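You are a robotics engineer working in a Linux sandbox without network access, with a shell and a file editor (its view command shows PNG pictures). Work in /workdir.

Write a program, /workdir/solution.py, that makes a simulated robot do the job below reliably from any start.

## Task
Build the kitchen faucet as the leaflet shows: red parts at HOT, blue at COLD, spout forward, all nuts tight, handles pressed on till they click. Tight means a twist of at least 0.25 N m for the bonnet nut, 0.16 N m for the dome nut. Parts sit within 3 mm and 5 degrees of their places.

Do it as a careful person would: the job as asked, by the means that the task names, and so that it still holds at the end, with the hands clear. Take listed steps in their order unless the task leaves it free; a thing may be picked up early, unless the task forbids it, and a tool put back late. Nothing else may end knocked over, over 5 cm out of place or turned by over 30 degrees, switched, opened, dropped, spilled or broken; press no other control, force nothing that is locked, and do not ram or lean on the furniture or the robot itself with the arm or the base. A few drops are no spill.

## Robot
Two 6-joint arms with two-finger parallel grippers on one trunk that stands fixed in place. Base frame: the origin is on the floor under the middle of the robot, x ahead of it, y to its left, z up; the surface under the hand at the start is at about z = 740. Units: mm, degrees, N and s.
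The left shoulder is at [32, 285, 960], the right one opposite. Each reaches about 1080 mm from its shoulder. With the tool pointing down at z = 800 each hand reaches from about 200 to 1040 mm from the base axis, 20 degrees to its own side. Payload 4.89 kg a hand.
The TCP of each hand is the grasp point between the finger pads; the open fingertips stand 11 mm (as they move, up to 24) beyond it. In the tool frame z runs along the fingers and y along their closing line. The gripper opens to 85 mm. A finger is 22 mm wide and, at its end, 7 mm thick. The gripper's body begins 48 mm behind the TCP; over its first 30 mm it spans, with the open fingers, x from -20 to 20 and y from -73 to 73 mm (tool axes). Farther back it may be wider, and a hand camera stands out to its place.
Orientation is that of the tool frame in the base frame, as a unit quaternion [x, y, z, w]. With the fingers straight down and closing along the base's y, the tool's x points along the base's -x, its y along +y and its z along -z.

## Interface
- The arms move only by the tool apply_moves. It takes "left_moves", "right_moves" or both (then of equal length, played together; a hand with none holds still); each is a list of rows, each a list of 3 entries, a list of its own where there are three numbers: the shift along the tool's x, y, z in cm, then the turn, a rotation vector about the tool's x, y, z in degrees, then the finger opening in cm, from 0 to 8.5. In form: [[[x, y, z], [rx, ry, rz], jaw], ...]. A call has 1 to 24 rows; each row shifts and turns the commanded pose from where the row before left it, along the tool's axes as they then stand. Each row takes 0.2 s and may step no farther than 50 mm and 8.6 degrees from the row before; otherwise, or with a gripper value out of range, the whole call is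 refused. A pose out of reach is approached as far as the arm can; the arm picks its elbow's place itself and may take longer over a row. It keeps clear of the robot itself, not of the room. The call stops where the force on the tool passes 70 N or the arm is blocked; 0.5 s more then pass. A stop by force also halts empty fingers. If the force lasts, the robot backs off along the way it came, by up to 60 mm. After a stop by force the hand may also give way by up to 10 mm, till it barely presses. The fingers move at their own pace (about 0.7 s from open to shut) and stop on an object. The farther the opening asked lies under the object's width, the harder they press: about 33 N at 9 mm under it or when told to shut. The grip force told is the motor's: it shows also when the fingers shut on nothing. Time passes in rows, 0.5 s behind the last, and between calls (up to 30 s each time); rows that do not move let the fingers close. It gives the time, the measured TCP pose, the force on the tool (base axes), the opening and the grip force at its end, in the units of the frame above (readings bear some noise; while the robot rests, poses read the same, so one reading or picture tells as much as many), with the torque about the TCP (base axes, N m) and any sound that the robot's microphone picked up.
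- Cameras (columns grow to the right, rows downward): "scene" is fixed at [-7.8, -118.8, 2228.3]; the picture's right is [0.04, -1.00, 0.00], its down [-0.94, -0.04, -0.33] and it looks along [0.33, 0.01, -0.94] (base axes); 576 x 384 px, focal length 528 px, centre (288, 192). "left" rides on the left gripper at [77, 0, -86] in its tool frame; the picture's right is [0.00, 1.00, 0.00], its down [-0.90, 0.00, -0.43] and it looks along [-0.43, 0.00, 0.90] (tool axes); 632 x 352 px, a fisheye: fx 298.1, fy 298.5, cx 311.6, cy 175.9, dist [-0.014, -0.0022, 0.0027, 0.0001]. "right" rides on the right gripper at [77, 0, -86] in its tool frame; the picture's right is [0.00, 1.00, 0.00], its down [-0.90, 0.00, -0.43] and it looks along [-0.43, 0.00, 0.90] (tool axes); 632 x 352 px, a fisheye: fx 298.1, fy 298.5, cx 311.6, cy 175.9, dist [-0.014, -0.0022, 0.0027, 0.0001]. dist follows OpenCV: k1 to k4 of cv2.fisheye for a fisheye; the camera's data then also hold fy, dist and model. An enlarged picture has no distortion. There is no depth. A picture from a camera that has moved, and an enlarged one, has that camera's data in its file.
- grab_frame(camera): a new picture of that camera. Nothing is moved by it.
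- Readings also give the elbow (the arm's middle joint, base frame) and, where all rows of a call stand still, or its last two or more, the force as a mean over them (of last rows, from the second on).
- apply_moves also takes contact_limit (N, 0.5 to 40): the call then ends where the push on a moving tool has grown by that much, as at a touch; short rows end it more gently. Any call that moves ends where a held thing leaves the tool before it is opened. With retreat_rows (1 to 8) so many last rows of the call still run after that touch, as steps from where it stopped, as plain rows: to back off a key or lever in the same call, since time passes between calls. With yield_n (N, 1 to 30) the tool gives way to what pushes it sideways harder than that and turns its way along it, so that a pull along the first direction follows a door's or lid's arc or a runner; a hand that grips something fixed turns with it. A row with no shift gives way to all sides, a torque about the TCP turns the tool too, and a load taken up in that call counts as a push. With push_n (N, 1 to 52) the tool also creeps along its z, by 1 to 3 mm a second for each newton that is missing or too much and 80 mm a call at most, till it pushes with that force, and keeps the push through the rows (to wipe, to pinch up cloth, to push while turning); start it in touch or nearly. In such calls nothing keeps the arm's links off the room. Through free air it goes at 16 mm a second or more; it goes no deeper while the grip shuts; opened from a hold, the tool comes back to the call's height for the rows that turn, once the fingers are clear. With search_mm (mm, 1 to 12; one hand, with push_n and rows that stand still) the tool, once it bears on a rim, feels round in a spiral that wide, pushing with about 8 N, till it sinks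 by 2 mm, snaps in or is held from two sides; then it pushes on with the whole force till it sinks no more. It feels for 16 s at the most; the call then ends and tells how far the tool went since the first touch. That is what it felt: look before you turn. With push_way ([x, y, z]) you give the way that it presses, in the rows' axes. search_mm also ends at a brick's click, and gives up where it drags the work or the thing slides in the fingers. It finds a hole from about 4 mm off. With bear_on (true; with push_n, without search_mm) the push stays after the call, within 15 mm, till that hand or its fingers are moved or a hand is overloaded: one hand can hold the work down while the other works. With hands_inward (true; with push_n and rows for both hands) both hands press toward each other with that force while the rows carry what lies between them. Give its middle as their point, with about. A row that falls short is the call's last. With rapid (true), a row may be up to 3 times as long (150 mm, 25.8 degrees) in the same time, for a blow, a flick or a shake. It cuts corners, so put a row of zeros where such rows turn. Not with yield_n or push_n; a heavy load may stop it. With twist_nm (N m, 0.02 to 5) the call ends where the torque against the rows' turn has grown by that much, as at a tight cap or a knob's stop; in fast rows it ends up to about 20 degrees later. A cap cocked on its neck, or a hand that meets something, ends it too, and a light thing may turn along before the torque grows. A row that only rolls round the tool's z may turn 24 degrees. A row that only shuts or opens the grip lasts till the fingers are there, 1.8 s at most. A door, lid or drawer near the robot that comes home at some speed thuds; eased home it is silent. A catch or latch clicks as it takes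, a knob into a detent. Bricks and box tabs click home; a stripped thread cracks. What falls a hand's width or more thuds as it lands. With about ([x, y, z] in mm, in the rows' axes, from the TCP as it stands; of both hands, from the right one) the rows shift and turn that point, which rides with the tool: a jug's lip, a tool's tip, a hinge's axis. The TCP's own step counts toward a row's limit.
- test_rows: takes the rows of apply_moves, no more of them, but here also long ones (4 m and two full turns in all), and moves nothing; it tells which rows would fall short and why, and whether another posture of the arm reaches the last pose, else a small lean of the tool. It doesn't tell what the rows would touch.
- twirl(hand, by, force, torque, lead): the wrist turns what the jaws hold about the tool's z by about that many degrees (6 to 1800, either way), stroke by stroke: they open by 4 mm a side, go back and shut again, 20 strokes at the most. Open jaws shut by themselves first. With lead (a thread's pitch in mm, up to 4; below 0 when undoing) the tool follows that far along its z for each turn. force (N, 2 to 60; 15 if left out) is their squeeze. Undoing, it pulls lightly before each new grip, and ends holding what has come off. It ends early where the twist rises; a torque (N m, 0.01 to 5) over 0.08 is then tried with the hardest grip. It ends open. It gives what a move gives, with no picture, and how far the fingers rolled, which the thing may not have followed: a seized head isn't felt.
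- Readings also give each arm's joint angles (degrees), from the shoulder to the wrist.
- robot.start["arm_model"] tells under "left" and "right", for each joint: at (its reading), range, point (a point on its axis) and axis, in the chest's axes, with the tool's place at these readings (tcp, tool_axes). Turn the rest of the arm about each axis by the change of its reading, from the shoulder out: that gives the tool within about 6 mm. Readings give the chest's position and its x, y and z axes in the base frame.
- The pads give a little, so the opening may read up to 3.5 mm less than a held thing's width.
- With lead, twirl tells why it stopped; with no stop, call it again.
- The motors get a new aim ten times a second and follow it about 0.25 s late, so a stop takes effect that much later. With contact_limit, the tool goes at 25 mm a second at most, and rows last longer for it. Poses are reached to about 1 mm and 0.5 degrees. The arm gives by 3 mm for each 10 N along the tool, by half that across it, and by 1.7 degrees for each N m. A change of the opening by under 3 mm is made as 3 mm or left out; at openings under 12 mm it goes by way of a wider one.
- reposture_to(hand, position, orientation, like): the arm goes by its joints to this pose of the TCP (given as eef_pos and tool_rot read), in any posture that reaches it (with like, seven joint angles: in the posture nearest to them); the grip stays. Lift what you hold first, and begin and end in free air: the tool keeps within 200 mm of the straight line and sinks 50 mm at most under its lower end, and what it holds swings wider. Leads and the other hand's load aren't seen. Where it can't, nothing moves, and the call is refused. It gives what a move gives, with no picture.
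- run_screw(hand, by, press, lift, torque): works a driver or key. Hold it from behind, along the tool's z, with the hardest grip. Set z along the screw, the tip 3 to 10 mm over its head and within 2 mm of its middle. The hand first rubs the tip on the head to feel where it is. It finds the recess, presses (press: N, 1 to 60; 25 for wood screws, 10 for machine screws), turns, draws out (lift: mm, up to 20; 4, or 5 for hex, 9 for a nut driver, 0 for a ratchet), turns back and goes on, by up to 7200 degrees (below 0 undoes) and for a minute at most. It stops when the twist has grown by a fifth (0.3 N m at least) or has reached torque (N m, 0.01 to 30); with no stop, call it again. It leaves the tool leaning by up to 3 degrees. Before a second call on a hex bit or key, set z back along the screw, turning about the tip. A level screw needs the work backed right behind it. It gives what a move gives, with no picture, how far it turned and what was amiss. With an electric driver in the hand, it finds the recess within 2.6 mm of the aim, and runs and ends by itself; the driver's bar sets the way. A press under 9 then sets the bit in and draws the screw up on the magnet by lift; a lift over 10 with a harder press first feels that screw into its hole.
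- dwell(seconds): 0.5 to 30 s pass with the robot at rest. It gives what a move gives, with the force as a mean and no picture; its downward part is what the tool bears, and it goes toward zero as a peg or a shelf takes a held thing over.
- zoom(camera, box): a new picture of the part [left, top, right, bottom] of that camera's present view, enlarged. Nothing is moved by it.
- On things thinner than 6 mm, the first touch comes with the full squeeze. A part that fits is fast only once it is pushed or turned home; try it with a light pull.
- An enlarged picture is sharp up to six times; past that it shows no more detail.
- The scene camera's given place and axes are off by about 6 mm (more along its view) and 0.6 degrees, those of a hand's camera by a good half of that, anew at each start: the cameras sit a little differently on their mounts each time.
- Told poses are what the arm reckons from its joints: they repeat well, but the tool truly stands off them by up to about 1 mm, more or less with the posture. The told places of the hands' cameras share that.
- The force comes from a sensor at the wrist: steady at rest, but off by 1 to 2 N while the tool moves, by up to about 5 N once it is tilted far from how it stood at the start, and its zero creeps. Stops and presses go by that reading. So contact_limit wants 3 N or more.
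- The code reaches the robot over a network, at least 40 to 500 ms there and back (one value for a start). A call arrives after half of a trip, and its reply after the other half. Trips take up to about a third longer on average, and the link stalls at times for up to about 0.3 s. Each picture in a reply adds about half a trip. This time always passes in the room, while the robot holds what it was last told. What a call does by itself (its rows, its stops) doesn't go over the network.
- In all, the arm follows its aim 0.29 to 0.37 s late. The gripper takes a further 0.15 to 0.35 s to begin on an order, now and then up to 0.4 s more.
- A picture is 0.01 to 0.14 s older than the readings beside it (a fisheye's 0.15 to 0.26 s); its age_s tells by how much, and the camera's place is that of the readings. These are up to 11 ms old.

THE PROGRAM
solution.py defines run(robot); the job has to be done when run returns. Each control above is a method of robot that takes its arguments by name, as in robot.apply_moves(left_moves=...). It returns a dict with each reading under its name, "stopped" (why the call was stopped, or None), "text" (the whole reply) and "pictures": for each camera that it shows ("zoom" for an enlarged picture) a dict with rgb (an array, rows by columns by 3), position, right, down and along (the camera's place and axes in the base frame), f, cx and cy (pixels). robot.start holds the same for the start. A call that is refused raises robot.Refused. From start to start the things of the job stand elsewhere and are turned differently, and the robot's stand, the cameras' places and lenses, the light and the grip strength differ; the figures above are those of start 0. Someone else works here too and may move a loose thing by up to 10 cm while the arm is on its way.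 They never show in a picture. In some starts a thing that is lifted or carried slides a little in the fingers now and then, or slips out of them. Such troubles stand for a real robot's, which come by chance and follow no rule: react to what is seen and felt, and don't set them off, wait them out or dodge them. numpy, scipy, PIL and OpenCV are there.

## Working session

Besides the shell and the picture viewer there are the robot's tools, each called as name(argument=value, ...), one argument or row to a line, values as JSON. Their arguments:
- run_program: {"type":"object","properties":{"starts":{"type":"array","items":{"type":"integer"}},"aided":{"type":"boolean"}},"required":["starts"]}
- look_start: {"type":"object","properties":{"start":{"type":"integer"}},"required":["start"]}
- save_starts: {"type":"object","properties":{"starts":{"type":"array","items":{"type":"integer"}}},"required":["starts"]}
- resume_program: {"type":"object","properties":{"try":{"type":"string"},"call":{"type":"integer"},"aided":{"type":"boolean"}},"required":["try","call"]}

Start 0 reads:
time_s: 0.0
left_eef_pos: [529.1, 185.3, 1108.7]
left_tool_rot: [0.0, 1.0, -0.001, 0.0]
left_wrist_force: [0.0, 0.0, 0.0]
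left_ft_torque: [0.0, 0.0, 0.0]
left_opening: 85.1
left_grasp_force: 0.0
left_joint angles: [11.7, 2.2, 0.0, 92.8, 95.0, 89.9, 11.8]
left_elbow: [73.9, 409.8, 1384.9]
right_eef_pos: [528.2, -274.8, 1020.1]
right_tool_rot: [0.001, 1.0, 0.0, 0.001]
right_wrist_force: [0.0, 0.0, 0.0]
right_ft_torque: [0.0, 0.0, 0.0]
right_opening: 85.1
right_grasp_force: 0.1
right_joint angles: [1.4, -0.1, 0.0, 108.4, 108.3, 90.0, 1.5]
right_elbow: [58.8, -413.1, 1385.1]
chest position: [-0.1, -0.0, 959.8]
chest axes: [[1.0, 0.0, 0.0], [0.0, 1.0, 0.0], [0.0, 0.0, 1.0]]
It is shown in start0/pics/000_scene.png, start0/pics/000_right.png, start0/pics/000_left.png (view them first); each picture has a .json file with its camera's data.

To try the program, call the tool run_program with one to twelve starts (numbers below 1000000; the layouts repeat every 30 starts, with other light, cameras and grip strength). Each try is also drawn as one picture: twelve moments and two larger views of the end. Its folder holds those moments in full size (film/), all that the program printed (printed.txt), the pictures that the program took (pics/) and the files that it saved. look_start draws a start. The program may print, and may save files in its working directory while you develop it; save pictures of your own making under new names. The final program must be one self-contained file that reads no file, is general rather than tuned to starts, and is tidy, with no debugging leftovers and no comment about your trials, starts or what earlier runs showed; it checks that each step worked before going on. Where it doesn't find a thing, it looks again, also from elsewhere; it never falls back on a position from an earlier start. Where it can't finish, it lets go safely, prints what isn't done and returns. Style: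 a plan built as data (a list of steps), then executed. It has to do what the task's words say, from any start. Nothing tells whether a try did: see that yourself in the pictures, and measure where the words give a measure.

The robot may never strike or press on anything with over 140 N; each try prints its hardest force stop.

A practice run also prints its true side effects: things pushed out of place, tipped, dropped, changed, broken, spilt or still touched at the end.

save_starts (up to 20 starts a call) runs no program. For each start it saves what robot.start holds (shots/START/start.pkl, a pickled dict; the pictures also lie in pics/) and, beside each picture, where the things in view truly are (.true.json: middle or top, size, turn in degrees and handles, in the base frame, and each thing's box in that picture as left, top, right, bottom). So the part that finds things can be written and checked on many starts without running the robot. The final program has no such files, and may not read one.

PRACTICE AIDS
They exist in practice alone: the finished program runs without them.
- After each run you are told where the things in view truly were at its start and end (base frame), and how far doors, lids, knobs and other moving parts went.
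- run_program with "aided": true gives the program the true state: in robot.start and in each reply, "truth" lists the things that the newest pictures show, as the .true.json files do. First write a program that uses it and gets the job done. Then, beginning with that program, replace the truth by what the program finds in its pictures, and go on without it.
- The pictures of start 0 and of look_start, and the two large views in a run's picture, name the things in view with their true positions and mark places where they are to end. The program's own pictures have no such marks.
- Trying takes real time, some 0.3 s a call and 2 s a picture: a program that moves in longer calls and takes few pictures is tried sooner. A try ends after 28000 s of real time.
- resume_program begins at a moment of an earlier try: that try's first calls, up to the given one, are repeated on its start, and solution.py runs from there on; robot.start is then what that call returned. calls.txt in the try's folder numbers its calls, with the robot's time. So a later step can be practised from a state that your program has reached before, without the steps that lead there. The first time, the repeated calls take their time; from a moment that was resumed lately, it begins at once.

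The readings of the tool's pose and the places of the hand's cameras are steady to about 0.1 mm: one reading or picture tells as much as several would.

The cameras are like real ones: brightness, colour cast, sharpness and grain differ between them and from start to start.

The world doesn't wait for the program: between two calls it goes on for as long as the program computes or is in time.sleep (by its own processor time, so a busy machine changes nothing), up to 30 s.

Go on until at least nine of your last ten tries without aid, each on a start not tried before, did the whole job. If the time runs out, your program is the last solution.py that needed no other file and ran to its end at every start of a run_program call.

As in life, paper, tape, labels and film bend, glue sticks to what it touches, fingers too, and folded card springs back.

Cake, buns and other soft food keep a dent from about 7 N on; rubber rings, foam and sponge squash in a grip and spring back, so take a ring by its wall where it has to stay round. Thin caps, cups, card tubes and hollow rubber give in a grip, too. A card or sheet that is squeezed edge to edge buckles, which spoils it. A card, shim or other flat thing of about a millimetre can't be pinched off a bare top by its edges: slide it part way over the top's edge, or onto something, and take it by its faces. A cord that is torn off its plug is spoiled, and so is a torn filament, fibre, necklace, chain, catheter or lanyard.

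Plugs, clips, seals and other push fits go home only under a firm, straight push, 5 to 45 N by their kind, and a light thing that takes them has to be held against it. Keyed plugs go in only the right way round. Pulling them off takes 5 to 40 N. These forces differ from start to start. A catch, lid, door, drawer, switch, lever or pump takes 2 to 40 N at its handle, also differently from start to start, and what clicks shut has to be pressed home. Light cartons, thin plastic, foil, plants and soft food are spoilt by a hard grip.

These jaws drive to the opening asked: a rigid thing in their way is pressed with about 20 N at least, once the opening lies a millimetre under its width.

```bash
cd /workdir; ls -laR . | head -50; nproc; free -g; python3 -c "import sys, numpy, scipy, cv2, PIL; print(sys.version, numpy.__version__, scipy.__version__, cv2.__version__, PIL.__version__)"; for f in start0/pics/*.json; do echo $f; cat $f; echo; done
```

```text
.:
total 16
drwxr-xr-x  4 agent agent 4096 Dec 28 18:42 .
drwxr-xr-x 22 root  root  4096 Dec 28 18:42 ..
drwxr-xr-x  2 agent agent 4096 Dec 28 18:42 pics
drwxr-xr-x  3 agent agent 4096 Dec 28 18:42 start0

./pics:
total 8
drwxr-xr-x 2 agent agent 4096 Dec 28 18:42 .
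drwxr-xr-x 4 agent agent 4096 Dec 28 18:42 ..

./start0:
total 12
drwxr-xr-x 3 agent agent 4096 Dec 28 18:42 .
drwxr-xr-x 4 agent agent 4096 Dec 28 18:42 ..
drwxr-xr-x 2 agent agent 4096 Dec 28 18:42 pics

./start0/pics:
total 1008
drwxr-xr-x 2 agent agent   4096 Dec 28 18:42 .
drwxr-xr-x 3 agent agent   4096 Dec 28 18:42 ..
-rw-r--r-- 1 agent agent    270 Jan  1  1970 000_left.json
-rw-r--r-- 1 agent agent 342687 Jan  1  1970 000_left.png
-rw-r--r-- 1 agent agent    272 Jan  1  1970 000_right.json
-rw-r--r-- 1 agent agent 297309 Jan  1  1970 000_right.png
-rw-r--r-- 1 agent agent    195 Jan  1  1970 000_scene.json
-rw-r--r-- 1 agent agent 365523 Jan  1  1970 000_scene.png
2
               total        used        free      shared  buff/cache   available
Mem:               3           0           3           0           0           3
Swap:              0           0           0
3.13.15 (main, Aug  5 2026, 12:25:43) [GCC 15.3.0] 2.3.5 1.16.1 4.12.0 12.3.0
start0/pics/000_left.json
{"position": [452.1, 185.9, 1194.9], "right": [-0.0007, 1.0, -0.0008], "down": [0.9018, 0.001, 0.4323], "along": [0.4323, -0.0005, -0.9018], "f": 298.1, "cx": 311.6, "cy": 175.9, "fy": 298.5, "dist": [-0.014, -0.0022, 0.0027, 0.0001], "model": "fisheye", "age_s": 0.188}
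start0/pics/000_right.json
{"position": [451.2, -274.5, 1106.3], "right": [0.0019, 1.0, -0.0004], "down": [0.9015, -0.0016, 0.4327], "along": [0.4327, -0.0012, -0.9015], "f": 298.1, "cx": 311.6, "cy": 175.9, "fy": 298.5, "dist": [-0.014, -0.0022, 0.0027, 0.0001], "model": "fisheye", "age_s": 0.243}
start0/pics/000_scene.json
{"position": [-7.8, -118.8, 2228.3], "right": [0.0371, -0.9993, 0.0], "down": [-0.9426, -0.035, -0.3321], "along": [0.3318, 0.0123, -0.9433], "f": 527.5, "cx": 288.0, "cy": 192.0, "age_s": 0.097}
```

View /workdir/start0/pics/000_scene.png

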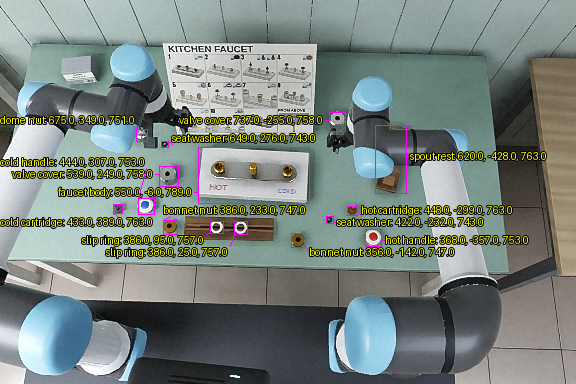

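View /workdir/start0/pics/000_right.png

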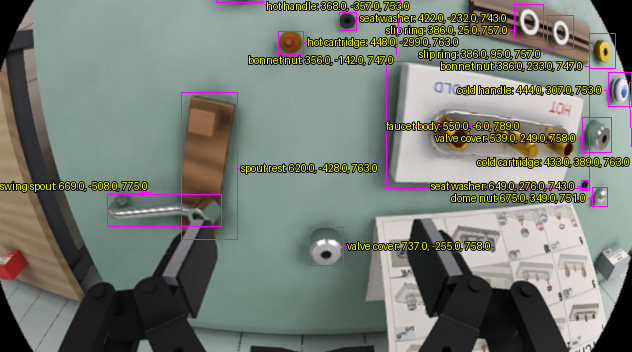

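View /workdir/start0/pics/000_left.png

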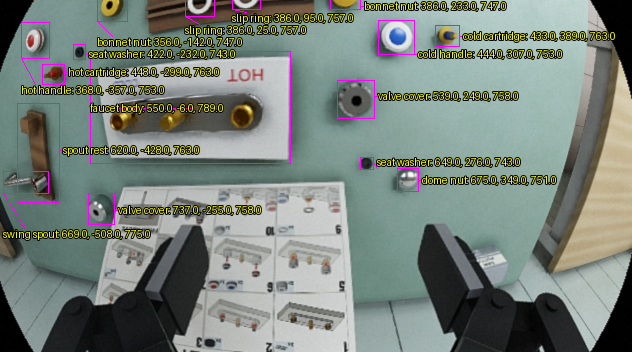

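save_starts(
  starts=[0,1,2,3,4,5,6,7,8,9,10,11,12,13,14,15,16,17,18,19],
)

```text
shots/0: start.pkl, pics/000_scene.true.json, pics/000_right.true.json, pics/000_left.true.json
shots/1: start.pkl, pics/000_scene.true.json, pics/000_right.true.json, pics/000_left.true.json
shots/2: start.pkl, pics/000_scene.true.json, pics/000_right.true.json, pics/000_left.true.json
shots/3: start.pkl, pics/000_scene.true.json, pics/000_right.true.json, pics/000_left.true.json
shots/4: start.pkl, pics/000_scene.true.json, pics/000_right.true.json, pics/000_left.true.json
shots/5: start.pkl, pics/000_scene.true.json, pics/000_right.true.json, pics/000_left.true.json
shots/6: start.pkl, pics/000_scene.true.json, pics/000_right.true.json, pics/000_left.true.json
shots/7: start.pkl, pics/000_scene.true.json, pics/000_right.true.json, pics/000_left.true.json
shots/8: start.pkl, pics/000_scene.true.json, pics/000_right.true.json, pics/000_left.true.json
shots/9: start.pkl, pics/000_scene.true.json, pics/000_right.true.json, pics/000_left.true.json
shots/10: start.pkl, pics/000_scene.true.json, pics/000_right.true.json, pics/000_left.true.json
shots/11: start.pkl, pics/000_scene.true.json, pics/000_right.true.json, pics/000_left.true.json
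shots/12: start.pkl, pics/000_scene.true.json, pics/000_right.true.json, pics/000_left.true.json
shots/13: start.pkl, pics/000_scene.true.json, pics/000_right.true.json, pics/000_left.true.json
shots/14: start.pkl, pics/000_scene.true.json, pics/000_right.true.json, pics/000_left.true.json
shots/15: start.pkl, pics/000_scene.true.json, pics/000_right.true.json, pics/000_left.true.json
shots/16: start.pkl, pics/000_scene.true.json, pics/000_right.true.json, pics/000_left.true.json
shots/17: start.pkl, pics/000_scene.true.json, pics/000_right.true.json, pics/000_left.true.json
shots/18: start.pkl, pics/000_scene.true.json, pics/000_right.true.json, pics/000_left.true.json
shots/19: start.pkl, pics/000_scene.true.json, pics/000_right.true.json, pics/000_left.true.json
```

```bash
cd /workdir; cat > solution.py <<'EOF'
import numpy as np, pickle
from PIL import Image
def run(robot):
    s = robot.start
    print(s.keys())
    for k,v in s.items():
        if k not in ('pictures',): print(k, repr(v)[:3000])
    for i,box in enumerate([[160,40,320,135],[160,50,240,100],[240,50,320,100],[160,85,240,135],[240,85,320,135],[195,140,315,210],[180,205,280,250]]):
        r = robot.zoom(camera='scene', box=box)
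        print(r['text'])
        print({k:(v.shape if k=='rgb' else v) for k,v in r['pictures']['zoom'].items()})
EOF
```

```text
(no output)
```

run_program(
  starts=[0],
  aided=true,
)

```text
start 0: the program ran to its end; ended at 3 s after 7 calls; force stops 0; side effects: none; picture: runs/002_start0/film.png
truly, at the start (base frame, mm): faucet body middle [550.0, -6.0, 789.0], turned -92.0 degrees; seat washer middle [649.0, 276.0, 743.0], turned 86.0 degrees; hot cartridge middle [448.0, -299.0, 763.0], turned 35.0 degrees; valve cover middle [539.0, 249.0, 758.0], turned -104.0 degrees; seat washer middle [422.0, -232.0, 743.0], turned -57.0 degrees; cold cartridge middle [433.0, 389.0, 763.0], turned -40.0 degrees; valve cover middle [737.0, -255.0, 758.0], turned 166.0 degrees; slip ring middle [386.0, 95.0, 757.0], turned -90.0 degrees; swing spout middle [669.0, -508.0, 775.0], turned 0.0 degrees; slip ring middle [386.0, 25.0, 757.0], turned -90.0 degrees; bonnet nut middle [386.0, 233.0, 747.0], turned -74.0 degrees; hot handle middle [368.0, -357.0, 753.0], turned -131.0 degrees; bonnet nut middle [356.0, -142.0, 747.0], turned -54.0 degrees; cold handle middle [444.0, 307.0, 753.0], turned -100.0 degrees; dome nut middle [675.0, 349.0, 751.0], turned -85.0 degrees; spout rest middle [620.0, -428.0, 763.0], turned -105.0 degrees
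truly, at the end (base frame, mm): faucet body middle [550.0, -6.0, 789.0], turned -92.0 degrees; seat washer middle [649.0, 276.0, 743.0], turned 86.0 degrees; hot cartridge middle [448.0, -299.0, 763.0], turned 35.0 degrees; valve cover middle [539.0, 249.0, 758.0], turned -104.0 degrees; seat washer middle [422.0, -232.0, 743.0], turned -57.0 degrees; cold cartridge middle [433.0, 389.0, 763.0], turned -40.0 degrees; valve cover middle [737.0, -255.0, 758.0], turned 166.0 degrees; slip ring middle [386.0, 95.0, 757.0], turned -90.0 degrees; swing spout middle [669.0, -508.0, 775.0], turned 0.0 degrees; slip ring middle [386.0, 25.0, 757.0], turned -90.0 degrees; bonnet nut middle [386.0, 233.0, 747.0], turned -74.0 degrees; hot handle middle [368.0, -357.0, 753.0], turned -131.0 degrees; bonnet nut middle [356.0, -142.0, 747.0], turned -54.0 degrees; cold handle middle [444.0, 307.0, 753.0], turned -100.0 degrees; dome nut middle [675.0, 349.0, 751.0], turned -85.0 degrees; spout rest middle [620.0, -428.0, 763.0], turned -105.0 degrees
1], [528.2, -274.8, 202.2]], 'axis': [[0.0, 0.0, 1.0], [-0.0241, 0.9997, 0.0], [0.0, 0.0, 0.0], [-0.0241, 0.9997, 0.0], [0.0241, -0.9997, 0.0], [-0.9997, -0.0241, -0.0011], [0.0011, -0.0008, -1.0]], 'slides': [False, False, False, False, False, False, False], 'tcp': [528.3, -274.9, 60.2], 'tool_axes': [[-1.0, 0.002, -0.0011], [0.002, 1.0, -0.0008], [0.0011, -0.0008, -1.0]]}}
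3.60 times; it has an f, cx and cy of its own
{'position': array([  -7.8, -118.8, 2228.3]), 'right': array([ 0.0371, -0.9993,  0.    ]), 'down': array([-0.9426, -0.035 , -0.3321]), 'along': array([ 0.3318,  0.0123, -0.9433]), 'f': 1899.1, 'cx': 460.8, 'cy': 568.2, 'age_s': 0.104, 'rgb': (384, 576, 3)}
7.20 times; it has an f, cx and cy of its own
{'position': array([  -7.8, -118.8, 2228.3]), 'right': array([ 0.0371, -0.9993,  0.    ]), 'down': array([-0.9426, -0.035 , -0.3321]), 'along': array([ 0.3318,  0.0123, -0.9433]), 'f': 3798.1, 'cx': 921.6, 'cy': 1034.4, 'age_s': 0.101, 'rgb': (384, 576, 3)}
7.20 times; it has an f, cx and cy of its own
{'position': array([  -7.8, -118.8, 2228.3]), 'right': array([ 0.0371, -0.9993,  0.    ]), 'down': array([-0.9426, -0.035 , -0.3321]), 'along': array([ 0.3318,  0.0123, -0.9433]), 'f': 3798.1, 'cx': 345.6, 'cy': 1034.4, 'age_s': 0.128, 'rgb': (384, 576, 3)}
7.20 times; it has an f, cx and cy of its own
{'position': array([  -7.8, -118.8, 2228.3]), 'right': array([ 0.0371, -0.9993,  0.    ]), 'down': array([-0.9426, -0.035 , -0.3321]), 'along': array([ 0.3318,  0.0123, -0.9433]), 'f': 3798.1, 'cx': 921.6, 'cy': 782.4, 'age_s': 0.095, 'rgb': (384, 576, 3)}
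7.20 times; it has an f, cx and cy of its own
{'position': array([  -7.8, -118.8, 2228.3]), 'right': array([ 0.0371, -0.9993,  0.    ]), 'down': array([-0.9426, -0.035 , -0.3321]), 'along': array([ 0.3318,  0.0123, -0.9433]), 'f': 3798.1, 'cx': 345.6, 'cy': 782.4, 'age_s': 0.109, 'rgb': (384, 576, 3)}
4.80 times; it has an f, cx and cy of its own
{'position': array([  -7.8, -118.8, 2228.3]), 'right': array([ 0.0371, -0.9993,  0.    ]), 'down': array([-0.9426, -0.035 , -0.3321]), 'along': array([ 0.3318,  0.0123, -0.9433]), 'f': 2532.1, 'cx': 446.4, 'cy': 273.6, 'age_s': 0.116, 'rgb': (384, 576, 3)}
5.76 times; it has an f, cx and cy of its own
{'position': array([  -7.8, -118.8, 2228.3]), 'right': array([ 0.0371, -0.9993,  0.    ]), 'down': array([-0.9426, -0.035 , -0.3321]), 'along': array([ 0.3318,  0.0123, -0.9433]), 'f': 3038.5, 'cx': 622.1, 'cy': -12.5, 'age_s': 0.12, 'rgb': (384, 576, 3)}
```

```bash
cd /workdir; ls -R runs; cat runs/002_start0/printed.txt; cat shots/0/pics/000_scene.true.json
```

```text
runs:
002_start0

runs/002_start0:
calls.txt
film
film.png
pics
printed.txt
solution.py

runs/002_start0/film:
00_0s.png
01_0s.png
02_0s.png
03_0s.png
04_0s.png
05_0s.png
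06_3s.png
07_3s.png
08_3s.png
09_3s.png
10_3s.png
11_3s.png

runs/002_start0/pics:
000_left.json
000_left.png
000_right.json
000_right.png
000_scene.json
000_scene.png
001_zoom.json
001_zoom.png
002_zoom.json
002_zoom.png
003_zoom.json
003_zoom.png
004_zoom.json
004_zoom.png
005_zoom.json
005_zoom.png
006_zoom.json
006_zoom.png
007_zoom.json
007_zoom.png
dict_keys(['stopped', 'text', 'time_s', 'left_eef_pos', 'left_tool_rot', 'left_wrist_force', 'left_ft_torque', 'left_opening', 'left_grasp_force', 'left_joint angles', 'left_elbow', 'right_eef_pos', 'right_tool_rot', 'right_wrist_force', 'right_ft_torque', 'right_opening', 'right_grasp_force', 'right_joint angles', 'right_elbow', 'chest position', 'chest axes', 'truth', 'pictures', 'arm_model'])
stopped None
text 'time_s: 0.0\nleft_eef_pos: [529.1, 185.3, 1108.7]\nleft_tool_rot: [0.0, 1.0, -0.001, 0.0]\nleft_wrist_force: [0.0, 0.0, 0.0]\nleft_ft_torque: [0.0, 0.0, 0.0]\nleft_opening: 85.1\nleft_grasp_force: 0.0\nleft_joint angles: [11.7, 2.2, 0.0, 92.8, 95.0, 89.9, 11.8]\nleft_elbow: [73.9, 409.8, 1384.9]\nright_eef_pos: [528.2, -274.8, 1020.1]\nright_tool_rot: [0.001, 1.0, 0.0, 0.001]\nright_wrist_force: [0.0, 0.0, 0.0]\nright_ft_torque: [0.0, 0.0, 0.0]\nright_opening: 85.1\nright_grasp_force: 0.1\nright_joint angles: [1.4, -0.1, 0.0, 108.4, 108.3, 90.0, 1.5]\nright_elbow: [58.8, -413.1, 1385.1]\nchest position: [-0.1, -0.0, 959.8]\nchest axes: [[1.0, 0.0, 0.0], [0.0, 1.0, 0.0], [0.0, 0.0, 1.0]]'
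time_s 0.0
left_eef_pos [529.1, 185.3, 1108.7]
left_tool_rot [0.0, 1.0, -0.001, 0.0]
left_wrist_force [0.0, 0.0, 0.0]
left_ft_torque [0.0, 0.0, 0.0]
left_opening 85.1
left_grasp_force 0.0
left_joint angles [11.7, 2.2, 0.0, 92.8, 95.0, 89.9, 11.8]
left_elbow [73.9, 409.8, 1384.9]
right_eef_pos [528.2, -274.8, 1020.1]
right_tool_rot [0.001, 1.0, 0.0, 0.001]
right_wrist_force [0.0, 0.0, 0.0]
right_ft_torque [0.0, 0.0, 0.0]
right_opening 85.1
right_grasp_force 0.1
right_joint angles [1.4, -0.1, 0.0, 108.4, 108.3, 90.0, 1.5]
right_elbow [58.8, -413.1, 1385.1]
chest position [-0.1, -0.0, 959.8]
chest axes [[1.0, 0.0, 0.0], [0.0, 1.0, 0.0], [0.0, 0.0, 1.0]]
truth [{'name': 'faucet body', 'centre': [550.0, -6.0, 789.0], 'size': [320.0, 150.0, 98.0], 'yaw': -92.0, 'tilt': 0, 'foot_top_z': [740.0, 838.0]}, {'name': 'seat washer', 'centre': [649.0, 276.0, 743.0], 'size': [20.0, 20.0, 6.0], 'yaw': 86.0, 'tilt': 0, 'foot_top_z': [740.0, 746.0]}, {'name': 'hot cartridge', 'centre': [448.0, -299.0, 763.0], 'size': [27.0, 27.0, 45.0], 'yaw': 35.0, 'tilt': 0, 'foot_top_z': [740.0, 785.0]}, {'name': 'valve cover', 'centre': [539.0, 249.0, 758.0], 'size': [50.0, 50.0, 36.0], 'yaw': -104.0, 'tilt': 0, 'foot_top_z': [740.0, 775.0]}, {'name': 'seat washer', 'centre': [422.0, -232.0, 743.0], 'size': [20.0, 20.0, 6.0], 'yaw': -57.0, 'tilt': 0, 'foot_top_z': [740.0, 746.0]}, {'name': 'cold cartridge', 'centre': [433.0, 389.0, 763.0], 'size': [27.0, 27.0, 45.0], 'yaw': -40.0, 'tilt': 0, 'foot_top_z': [740.0, 785.0]}, {'name': 'valve cover', 'centre': [737.0, -255.0, 758.0], 'size': [50.0, 50.0, 36.0], 'yaw': 166.0, 'tilt': 0, 'foot_top_z': [740.0, 775.0]}, {'name': 'slip ring', 'centre': [386.0, 95.0, 757.0], 'size': [36.0, 36.0, 4.0], 'yaw': -90.0, 'tilt': 0, 'foot_top_z': [755.0, 759.0]}, {'name':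 'swing spout', 'centre': [669.0, -508.0, 775.0], 'size': [38.0, 195.0, 78.0], 'yaw': 0.0, 'tilt': 17, 'foot_top_z': [708.0, 841.0]}, {'name': 'slip ring', 'centre': [386.0, 25.0, 757.0], 'size': [36.0, 36.0, 4.0], 'yaw': -90.0, 'tilt': 0, 'foot_top_z': [755.0, 759.0]}, {'name': 'bonnet nut', 'centre': [386.0, 233.0, 747.0], 'size': [39.0, 39.0, 15.0], 'yaw': -74.0, 'tilt': 0, 'foot_top_z': [740.0, 755.0]}, {'name': 'hot handle', 'centre': [368.0, -357.0, 753.0], 'size': [45.0, 45.0, 26.0], 'yaw': -131.0, 'tilt': 0, 'foot_top_z': [740.0, 766.0]}, {'name': 'bonnet nut', 'centre': [356.0, -142.0, 747.0], 'size': [39.0, 39.0, 15.0], 'yaw': -54.0, 'tilt': 0, 'foot_top_z': [740.0, 755.0]}, {'name': 'cold handle', 'centre': [444.0, 307.0, 753.0], 'size': [45.0, 45.0, 26.0], 'yaw': -100.0, 'tilt': 0, 'foot_top_z': [740.0, 766.0]}, {'name': 'dome nut', 'centre': [675.0, 349.0, 751.0], 'size': [36.0, 36.0, 23.0], 'yaw': -85.0, 'tilt': 0, 'foot_top_z': [740.0, 763.0]}, {'name': 'spout rest', 'centre': [620.0, -428.0, 763.0], 'size': [60.0, 215.0, 46.0], 'yaw': -105.0, 'tilt': 0, 'foot_top_z': [740.0, 786.0]}]
arm_model {'left': {'at': [11.74, 2.19, 0.0, 92.79, 95.03, 89.95, 11.78], 'range': [[-170.0, 170.0], [-95.0, 112.0], [0.0, 0.0], [2.0, 164.0], [-66.0, 273.0], [-170.0, 170.0], [-175.0, 175.0]], 'point': [[60.0, 420.0, 0.0], [31.9, 284.9, 0.0], [31.9, 284.9, 0.0], [74.5, 409.8, 424.7], [456.8, 330.4, 390.7], [431.0, 206.0, 390.7], [529.0, 185.6, 290.8]], 'axis': [[0.0, 0.0, -1.0], [0.2035, 0.9791, 0.0], [0.0, 0.0, 0.0], [0.2035, 0.9791, 0.0], [-0.2035, -0.9791, 0.0], [0.9791, -0.2035, 0.001], [-0.0008, 0.0011, 1.0]], 'slides': [False, False, False, False, False, False, False], 'tcp': [529.1, 185.4, 148.7], 'tool_axes': [[-1.0, -0.0006, -0.0008], [-0.0006, 1.0, -0.0011], [0.0008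, -0.0011, -1.0]]}, 'right': {'at': [1.38, -0.11, 0.0, 108.38, 108.33, 90.05, 1.5], 'range': [[-170.0, 170.0], [-95.0, 112.0], [0.0, 0.0], [2.0, 164.0], [-66.0, 273.0], [-170.0, 170.0], [-175.0, 175.0]], 'point': [[60.0, -420.0, 0.0], [56.7, -282.0, 0.0], [56.7, -282.0, 0.0], [59.0, -413.0, 425.0], [431.2, -404.1, 302.1], [428.1, -277.1, 302.1], [528.2, -274.8, 202.2]], 'axis': [[0.0, 0.0, 1.0], [-0.0241, 0.9997, 0.0], [0.0, 0.0, 0.0], [-0.0241, 0.9997, 0.0], [0.0241, -0.9997, 0.0], [-0.9997, -0.0241, -0.0011], [0.0011, -0.0008, -1.0]], 'slides': [False, False, False, False, False, False, False], 'tcp': [528.3, -274.9, 60.2], 'tool_axes': [[-1.0, 0.002, -0.0011], [0.002, 1.0, -0.0008], [0.0011, -0.0008, -1.0]]}}
3.60 times; it has an f, cx and cy of its own
{'position': array([  -7.8, -118.8, 2228.3]), 'right': array([ 0.0371, -0.9993,  0.    ]), 'down': array([-0.9426, -0.035 , -0.3321]), 'along': array([ 0.3318,  0.0123, -0.9433]), 'f': 1899.1, 'cx': 460.8, 'cy': 568.2, 'age_s': 0.104, 'rgb': (384, 576, 3)}
7.20 times; it has an f, cx and cy of its own
{'position': array([  -7.8, -118.8, 2228.3]), 'right': array([ 0.0371, -0.9993,  0.    ]), 'down': array([-0.9426, -0.035 , -0.3321]), 'along': array([ 0.3318,  0.0123, -0.9433]), 'f': 3798.1, 'cx': 921.6, 'cy': 1034.4, 'age_s': 0.101, 'rgb': (384, 576, 3)}
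7.20 times; it has an f, cx and cy of its own
{'position': array([  -7.8, -118.8, 2228.3]), 'right': array([ 0.0371, -0.9993,  0.    ]), 'down': array([-0.9426, -0.035 , -0.3321]), 'along': array([ 0.3318,  0.0123, -0.9433]), 'f': 3798.1, 'cx': 345.6, 'cy': 1034.4, 'age_s': 0.128, 'rgb': (384, 576, 3)}
7.20 times; it has an f, cx and cy of its own
{'position': array([  -7.8, -118.8, 2228.3]), 'right': array([ 0.0371, -0.9993,  0.    ]), 'down': array([-0.9426, -0.035 , -0.3321]), 'along': array([ 0.3318,  0.0123, -0.9433]), 'f': 3798.1, 'cx': 921.6, 'cy': 782.4, 'age_s': 0.095, 'rgb': (384, 576, 3)}
7.20 times; it has an f, cx and cy of its own
{'position': array([  -7.8, -118.8, 2228.3]), 'right': array([ 0.0371, -0.9993,  0.    ]), 'down': array([-0.9426, -0.035 , -0.3321]), 'along': array([ 0.3318,  0.0123, -0.9433]), 'f': 3798.1, 'cx': 345.6, 'cy': 782.4, 'age_s': 0.109, 'rgb': (384, 576, 3)}
4.80 times; it has an f, cx and cy of its own
{'position': array([  -7.8, -118.8, 2228.3]), 'right': array([ 0.0371, -0.9993,  0.    ]), 'down': array([-0.9426, -0.035 , -0.3321]), 'along': array([ 0.3318,  0.0123, -0.9433]), 'f': 2532.1, 'cx': 446.4, 'cy': 273.6, 'age_s': 0.116, 'rgb': (384, 576, 3)}
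5.76 times; it has an f, cx and cy of its own
{'position': array([  -7.8, -118.8, 2228.3]), 'right': array([ 0.0371, -0.9993,  0.    ]), 'down': array([-0.9426, -0.035 , -0.3321]), 'along': array([ 0.3318,  0.0123, -0.9433]), 'f': 3038.5, 'cx': 622.1, 'cy': -12.5, 'age_s': 0.12, 'rgb': (384, 576, 3)}
{"time_s": 0.0, "things": [{"name": "faucet body", "centre": [550.0, -6.0, 789.0], "size": [320.0, 150.0, 98.0], "yaw": -92.0, "tilt": 0, "foot_top_z": [740.0, 838.0], "box": [198, 147, 309, 203]}, {"name": "seat washer", "centre": [649.0, 276.0, 743.0], "size": [20.0, 20.0, 6.0], "yaw": 86.0, "tilt": 0, "foot_top_z": [740.0, 746.0], "box": [161, 141, 168, 147]}, {"name": "hot cartridge", "centre": [448.0, -299.0, 763.0], "size": [27.0, 27.0, 45.0], "yaw": 35.0, "tilt": 0, "foot_top_z": [740.0, 785.0], "box": [347, 206, 357, 215]}, {"name": "valve cover", "centre": [539.0, 249.0, 758.0], "size": [50.0, 50.0, 36.0], "yaw": -104.0, "tilt": 0, "foot_top_z": [740.0, 775.0], "box": [159, 166, 178, 186]}, {"name": "seat washer", "centre": [422.0, -232.0, 743.0], "size": [20.0, 20.0, 6.0], "yaw": -57.0, "tilt": 0, "foot_top_z": [740.0, 746.0], "box": [326, 216, 333, 223]}, {"name": "cold cartridge", "centre": [433.0, 389.0, 763.0], "size": [27.0, 27.0, 45.0], "yaw": -40.0, "tilt": 0, "foot_top_z": [740.0, 785.0], "box": [113, 204, 122, 213]}, {"name": "valve cover", "centre": [737.0, -255.0, 758.0], "size": [50.0, 50.0, 36.0], "yaw": 166.0, "tilt": 0, "foot_top_z": [740.0, 775.0], "box": [329, 112, 345, 131]}, {"name": "slip ring", "centre": [386.0, 95.0, 757.0], "size": [36.0, 36.0, 4.0], "yaw": -90.0, "tilt": 0, "foot_top_z": [755.0, 759.0], "box": [210, 221, 223, 233]}, {"name": "swing spout", "centre": [669.0, -508.0, 775.0], "size": [38.0, 195.0, 78.0], "yaw": 0.0, "tilt": 17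, "foot_top_z": [708.0, 841.0]}, {"name": "slip ring", "centre": [386.0, 25.0, 757.0], "size": [36.0, 36.0, 4.0], "yaw": -90.0, "tilt": 0, "foot_top_z": [755.0, 759.0], "box": [234, 221, 247, 234]}, {"name": "bonnet nut", "centre": [386.0, 233.0, 747.0], "size": [39.0, 39.0, 15.0], "yaw": -74.0, "tilt": 0, "foot_top_z": [740.0, 755.0], "box": [163, 220, 177, 234]}, {"name": "hot handle", "centre": [368.0, -357.0, 753.0], "size": [45.0, 45.0, 26.0], "yaw": -131.0, "tilt": 0, "foot_top_z": [740.0, 766.0], "box": [365, 229, 381, 246]}, {"name": "bonnet nut", "centre": [356.0, -142.0, 747.0], "size": [39.0, 39.0, 15.0], "yaw": -54.0, "tilt": 0, "foot_top_z": [740.0, 755.0], "box": [291, 233, 305, 247]}, {"name": "cold handle", "centre": [444.0, 307.0, 753.0], "size": [45.0, 45.0, 26.0], "yaw": -100.0, "tilt": 0, "foot_top_z": [740.0, 766.0], "box": [138, 198, 154, 214]}, {"name": "dome nut", "centre": [675.0, 349.0, 751.0], "size": [36.0, 36.0, 23.0], "yaw": -85.0, "tilt": 0, "foot_top_z": [740.0, 763.0], "box": [136, 129, 147, 141]}, {"name": "spout rest", "centre": [620.0, -428.0, 763.0], "size": [60.0, 215.0, 46.0], "yaw": -105.0, "tilt": 0, "foot_top_z": [740.0, 786.0], "box": [375, 125, 406, 193]}]}
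```

View /workdir/runs/002_start0/pics/001_zoom.png

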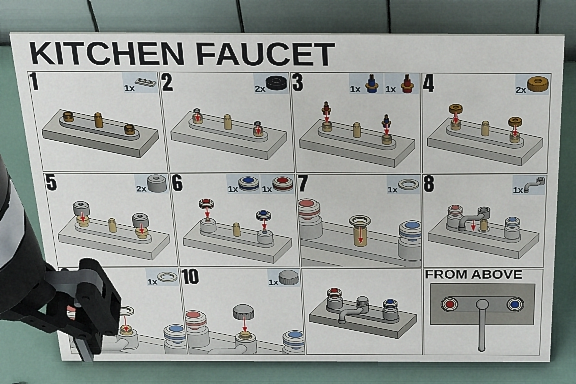

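```bash
cd /workdir; python3 -c "
from PIL import Image
ims=[Image.open(f'runs/002_start0/pics/00{i}_zoom.png') for i in range(2,8)]
W=Image.new('RGB',(1152,1152))
for i,im in enumerate(ims): W.paste(im,((i%2)*576,(i//2)*384))
W.save('pics/a.png')"
```

```text
(no output)
```

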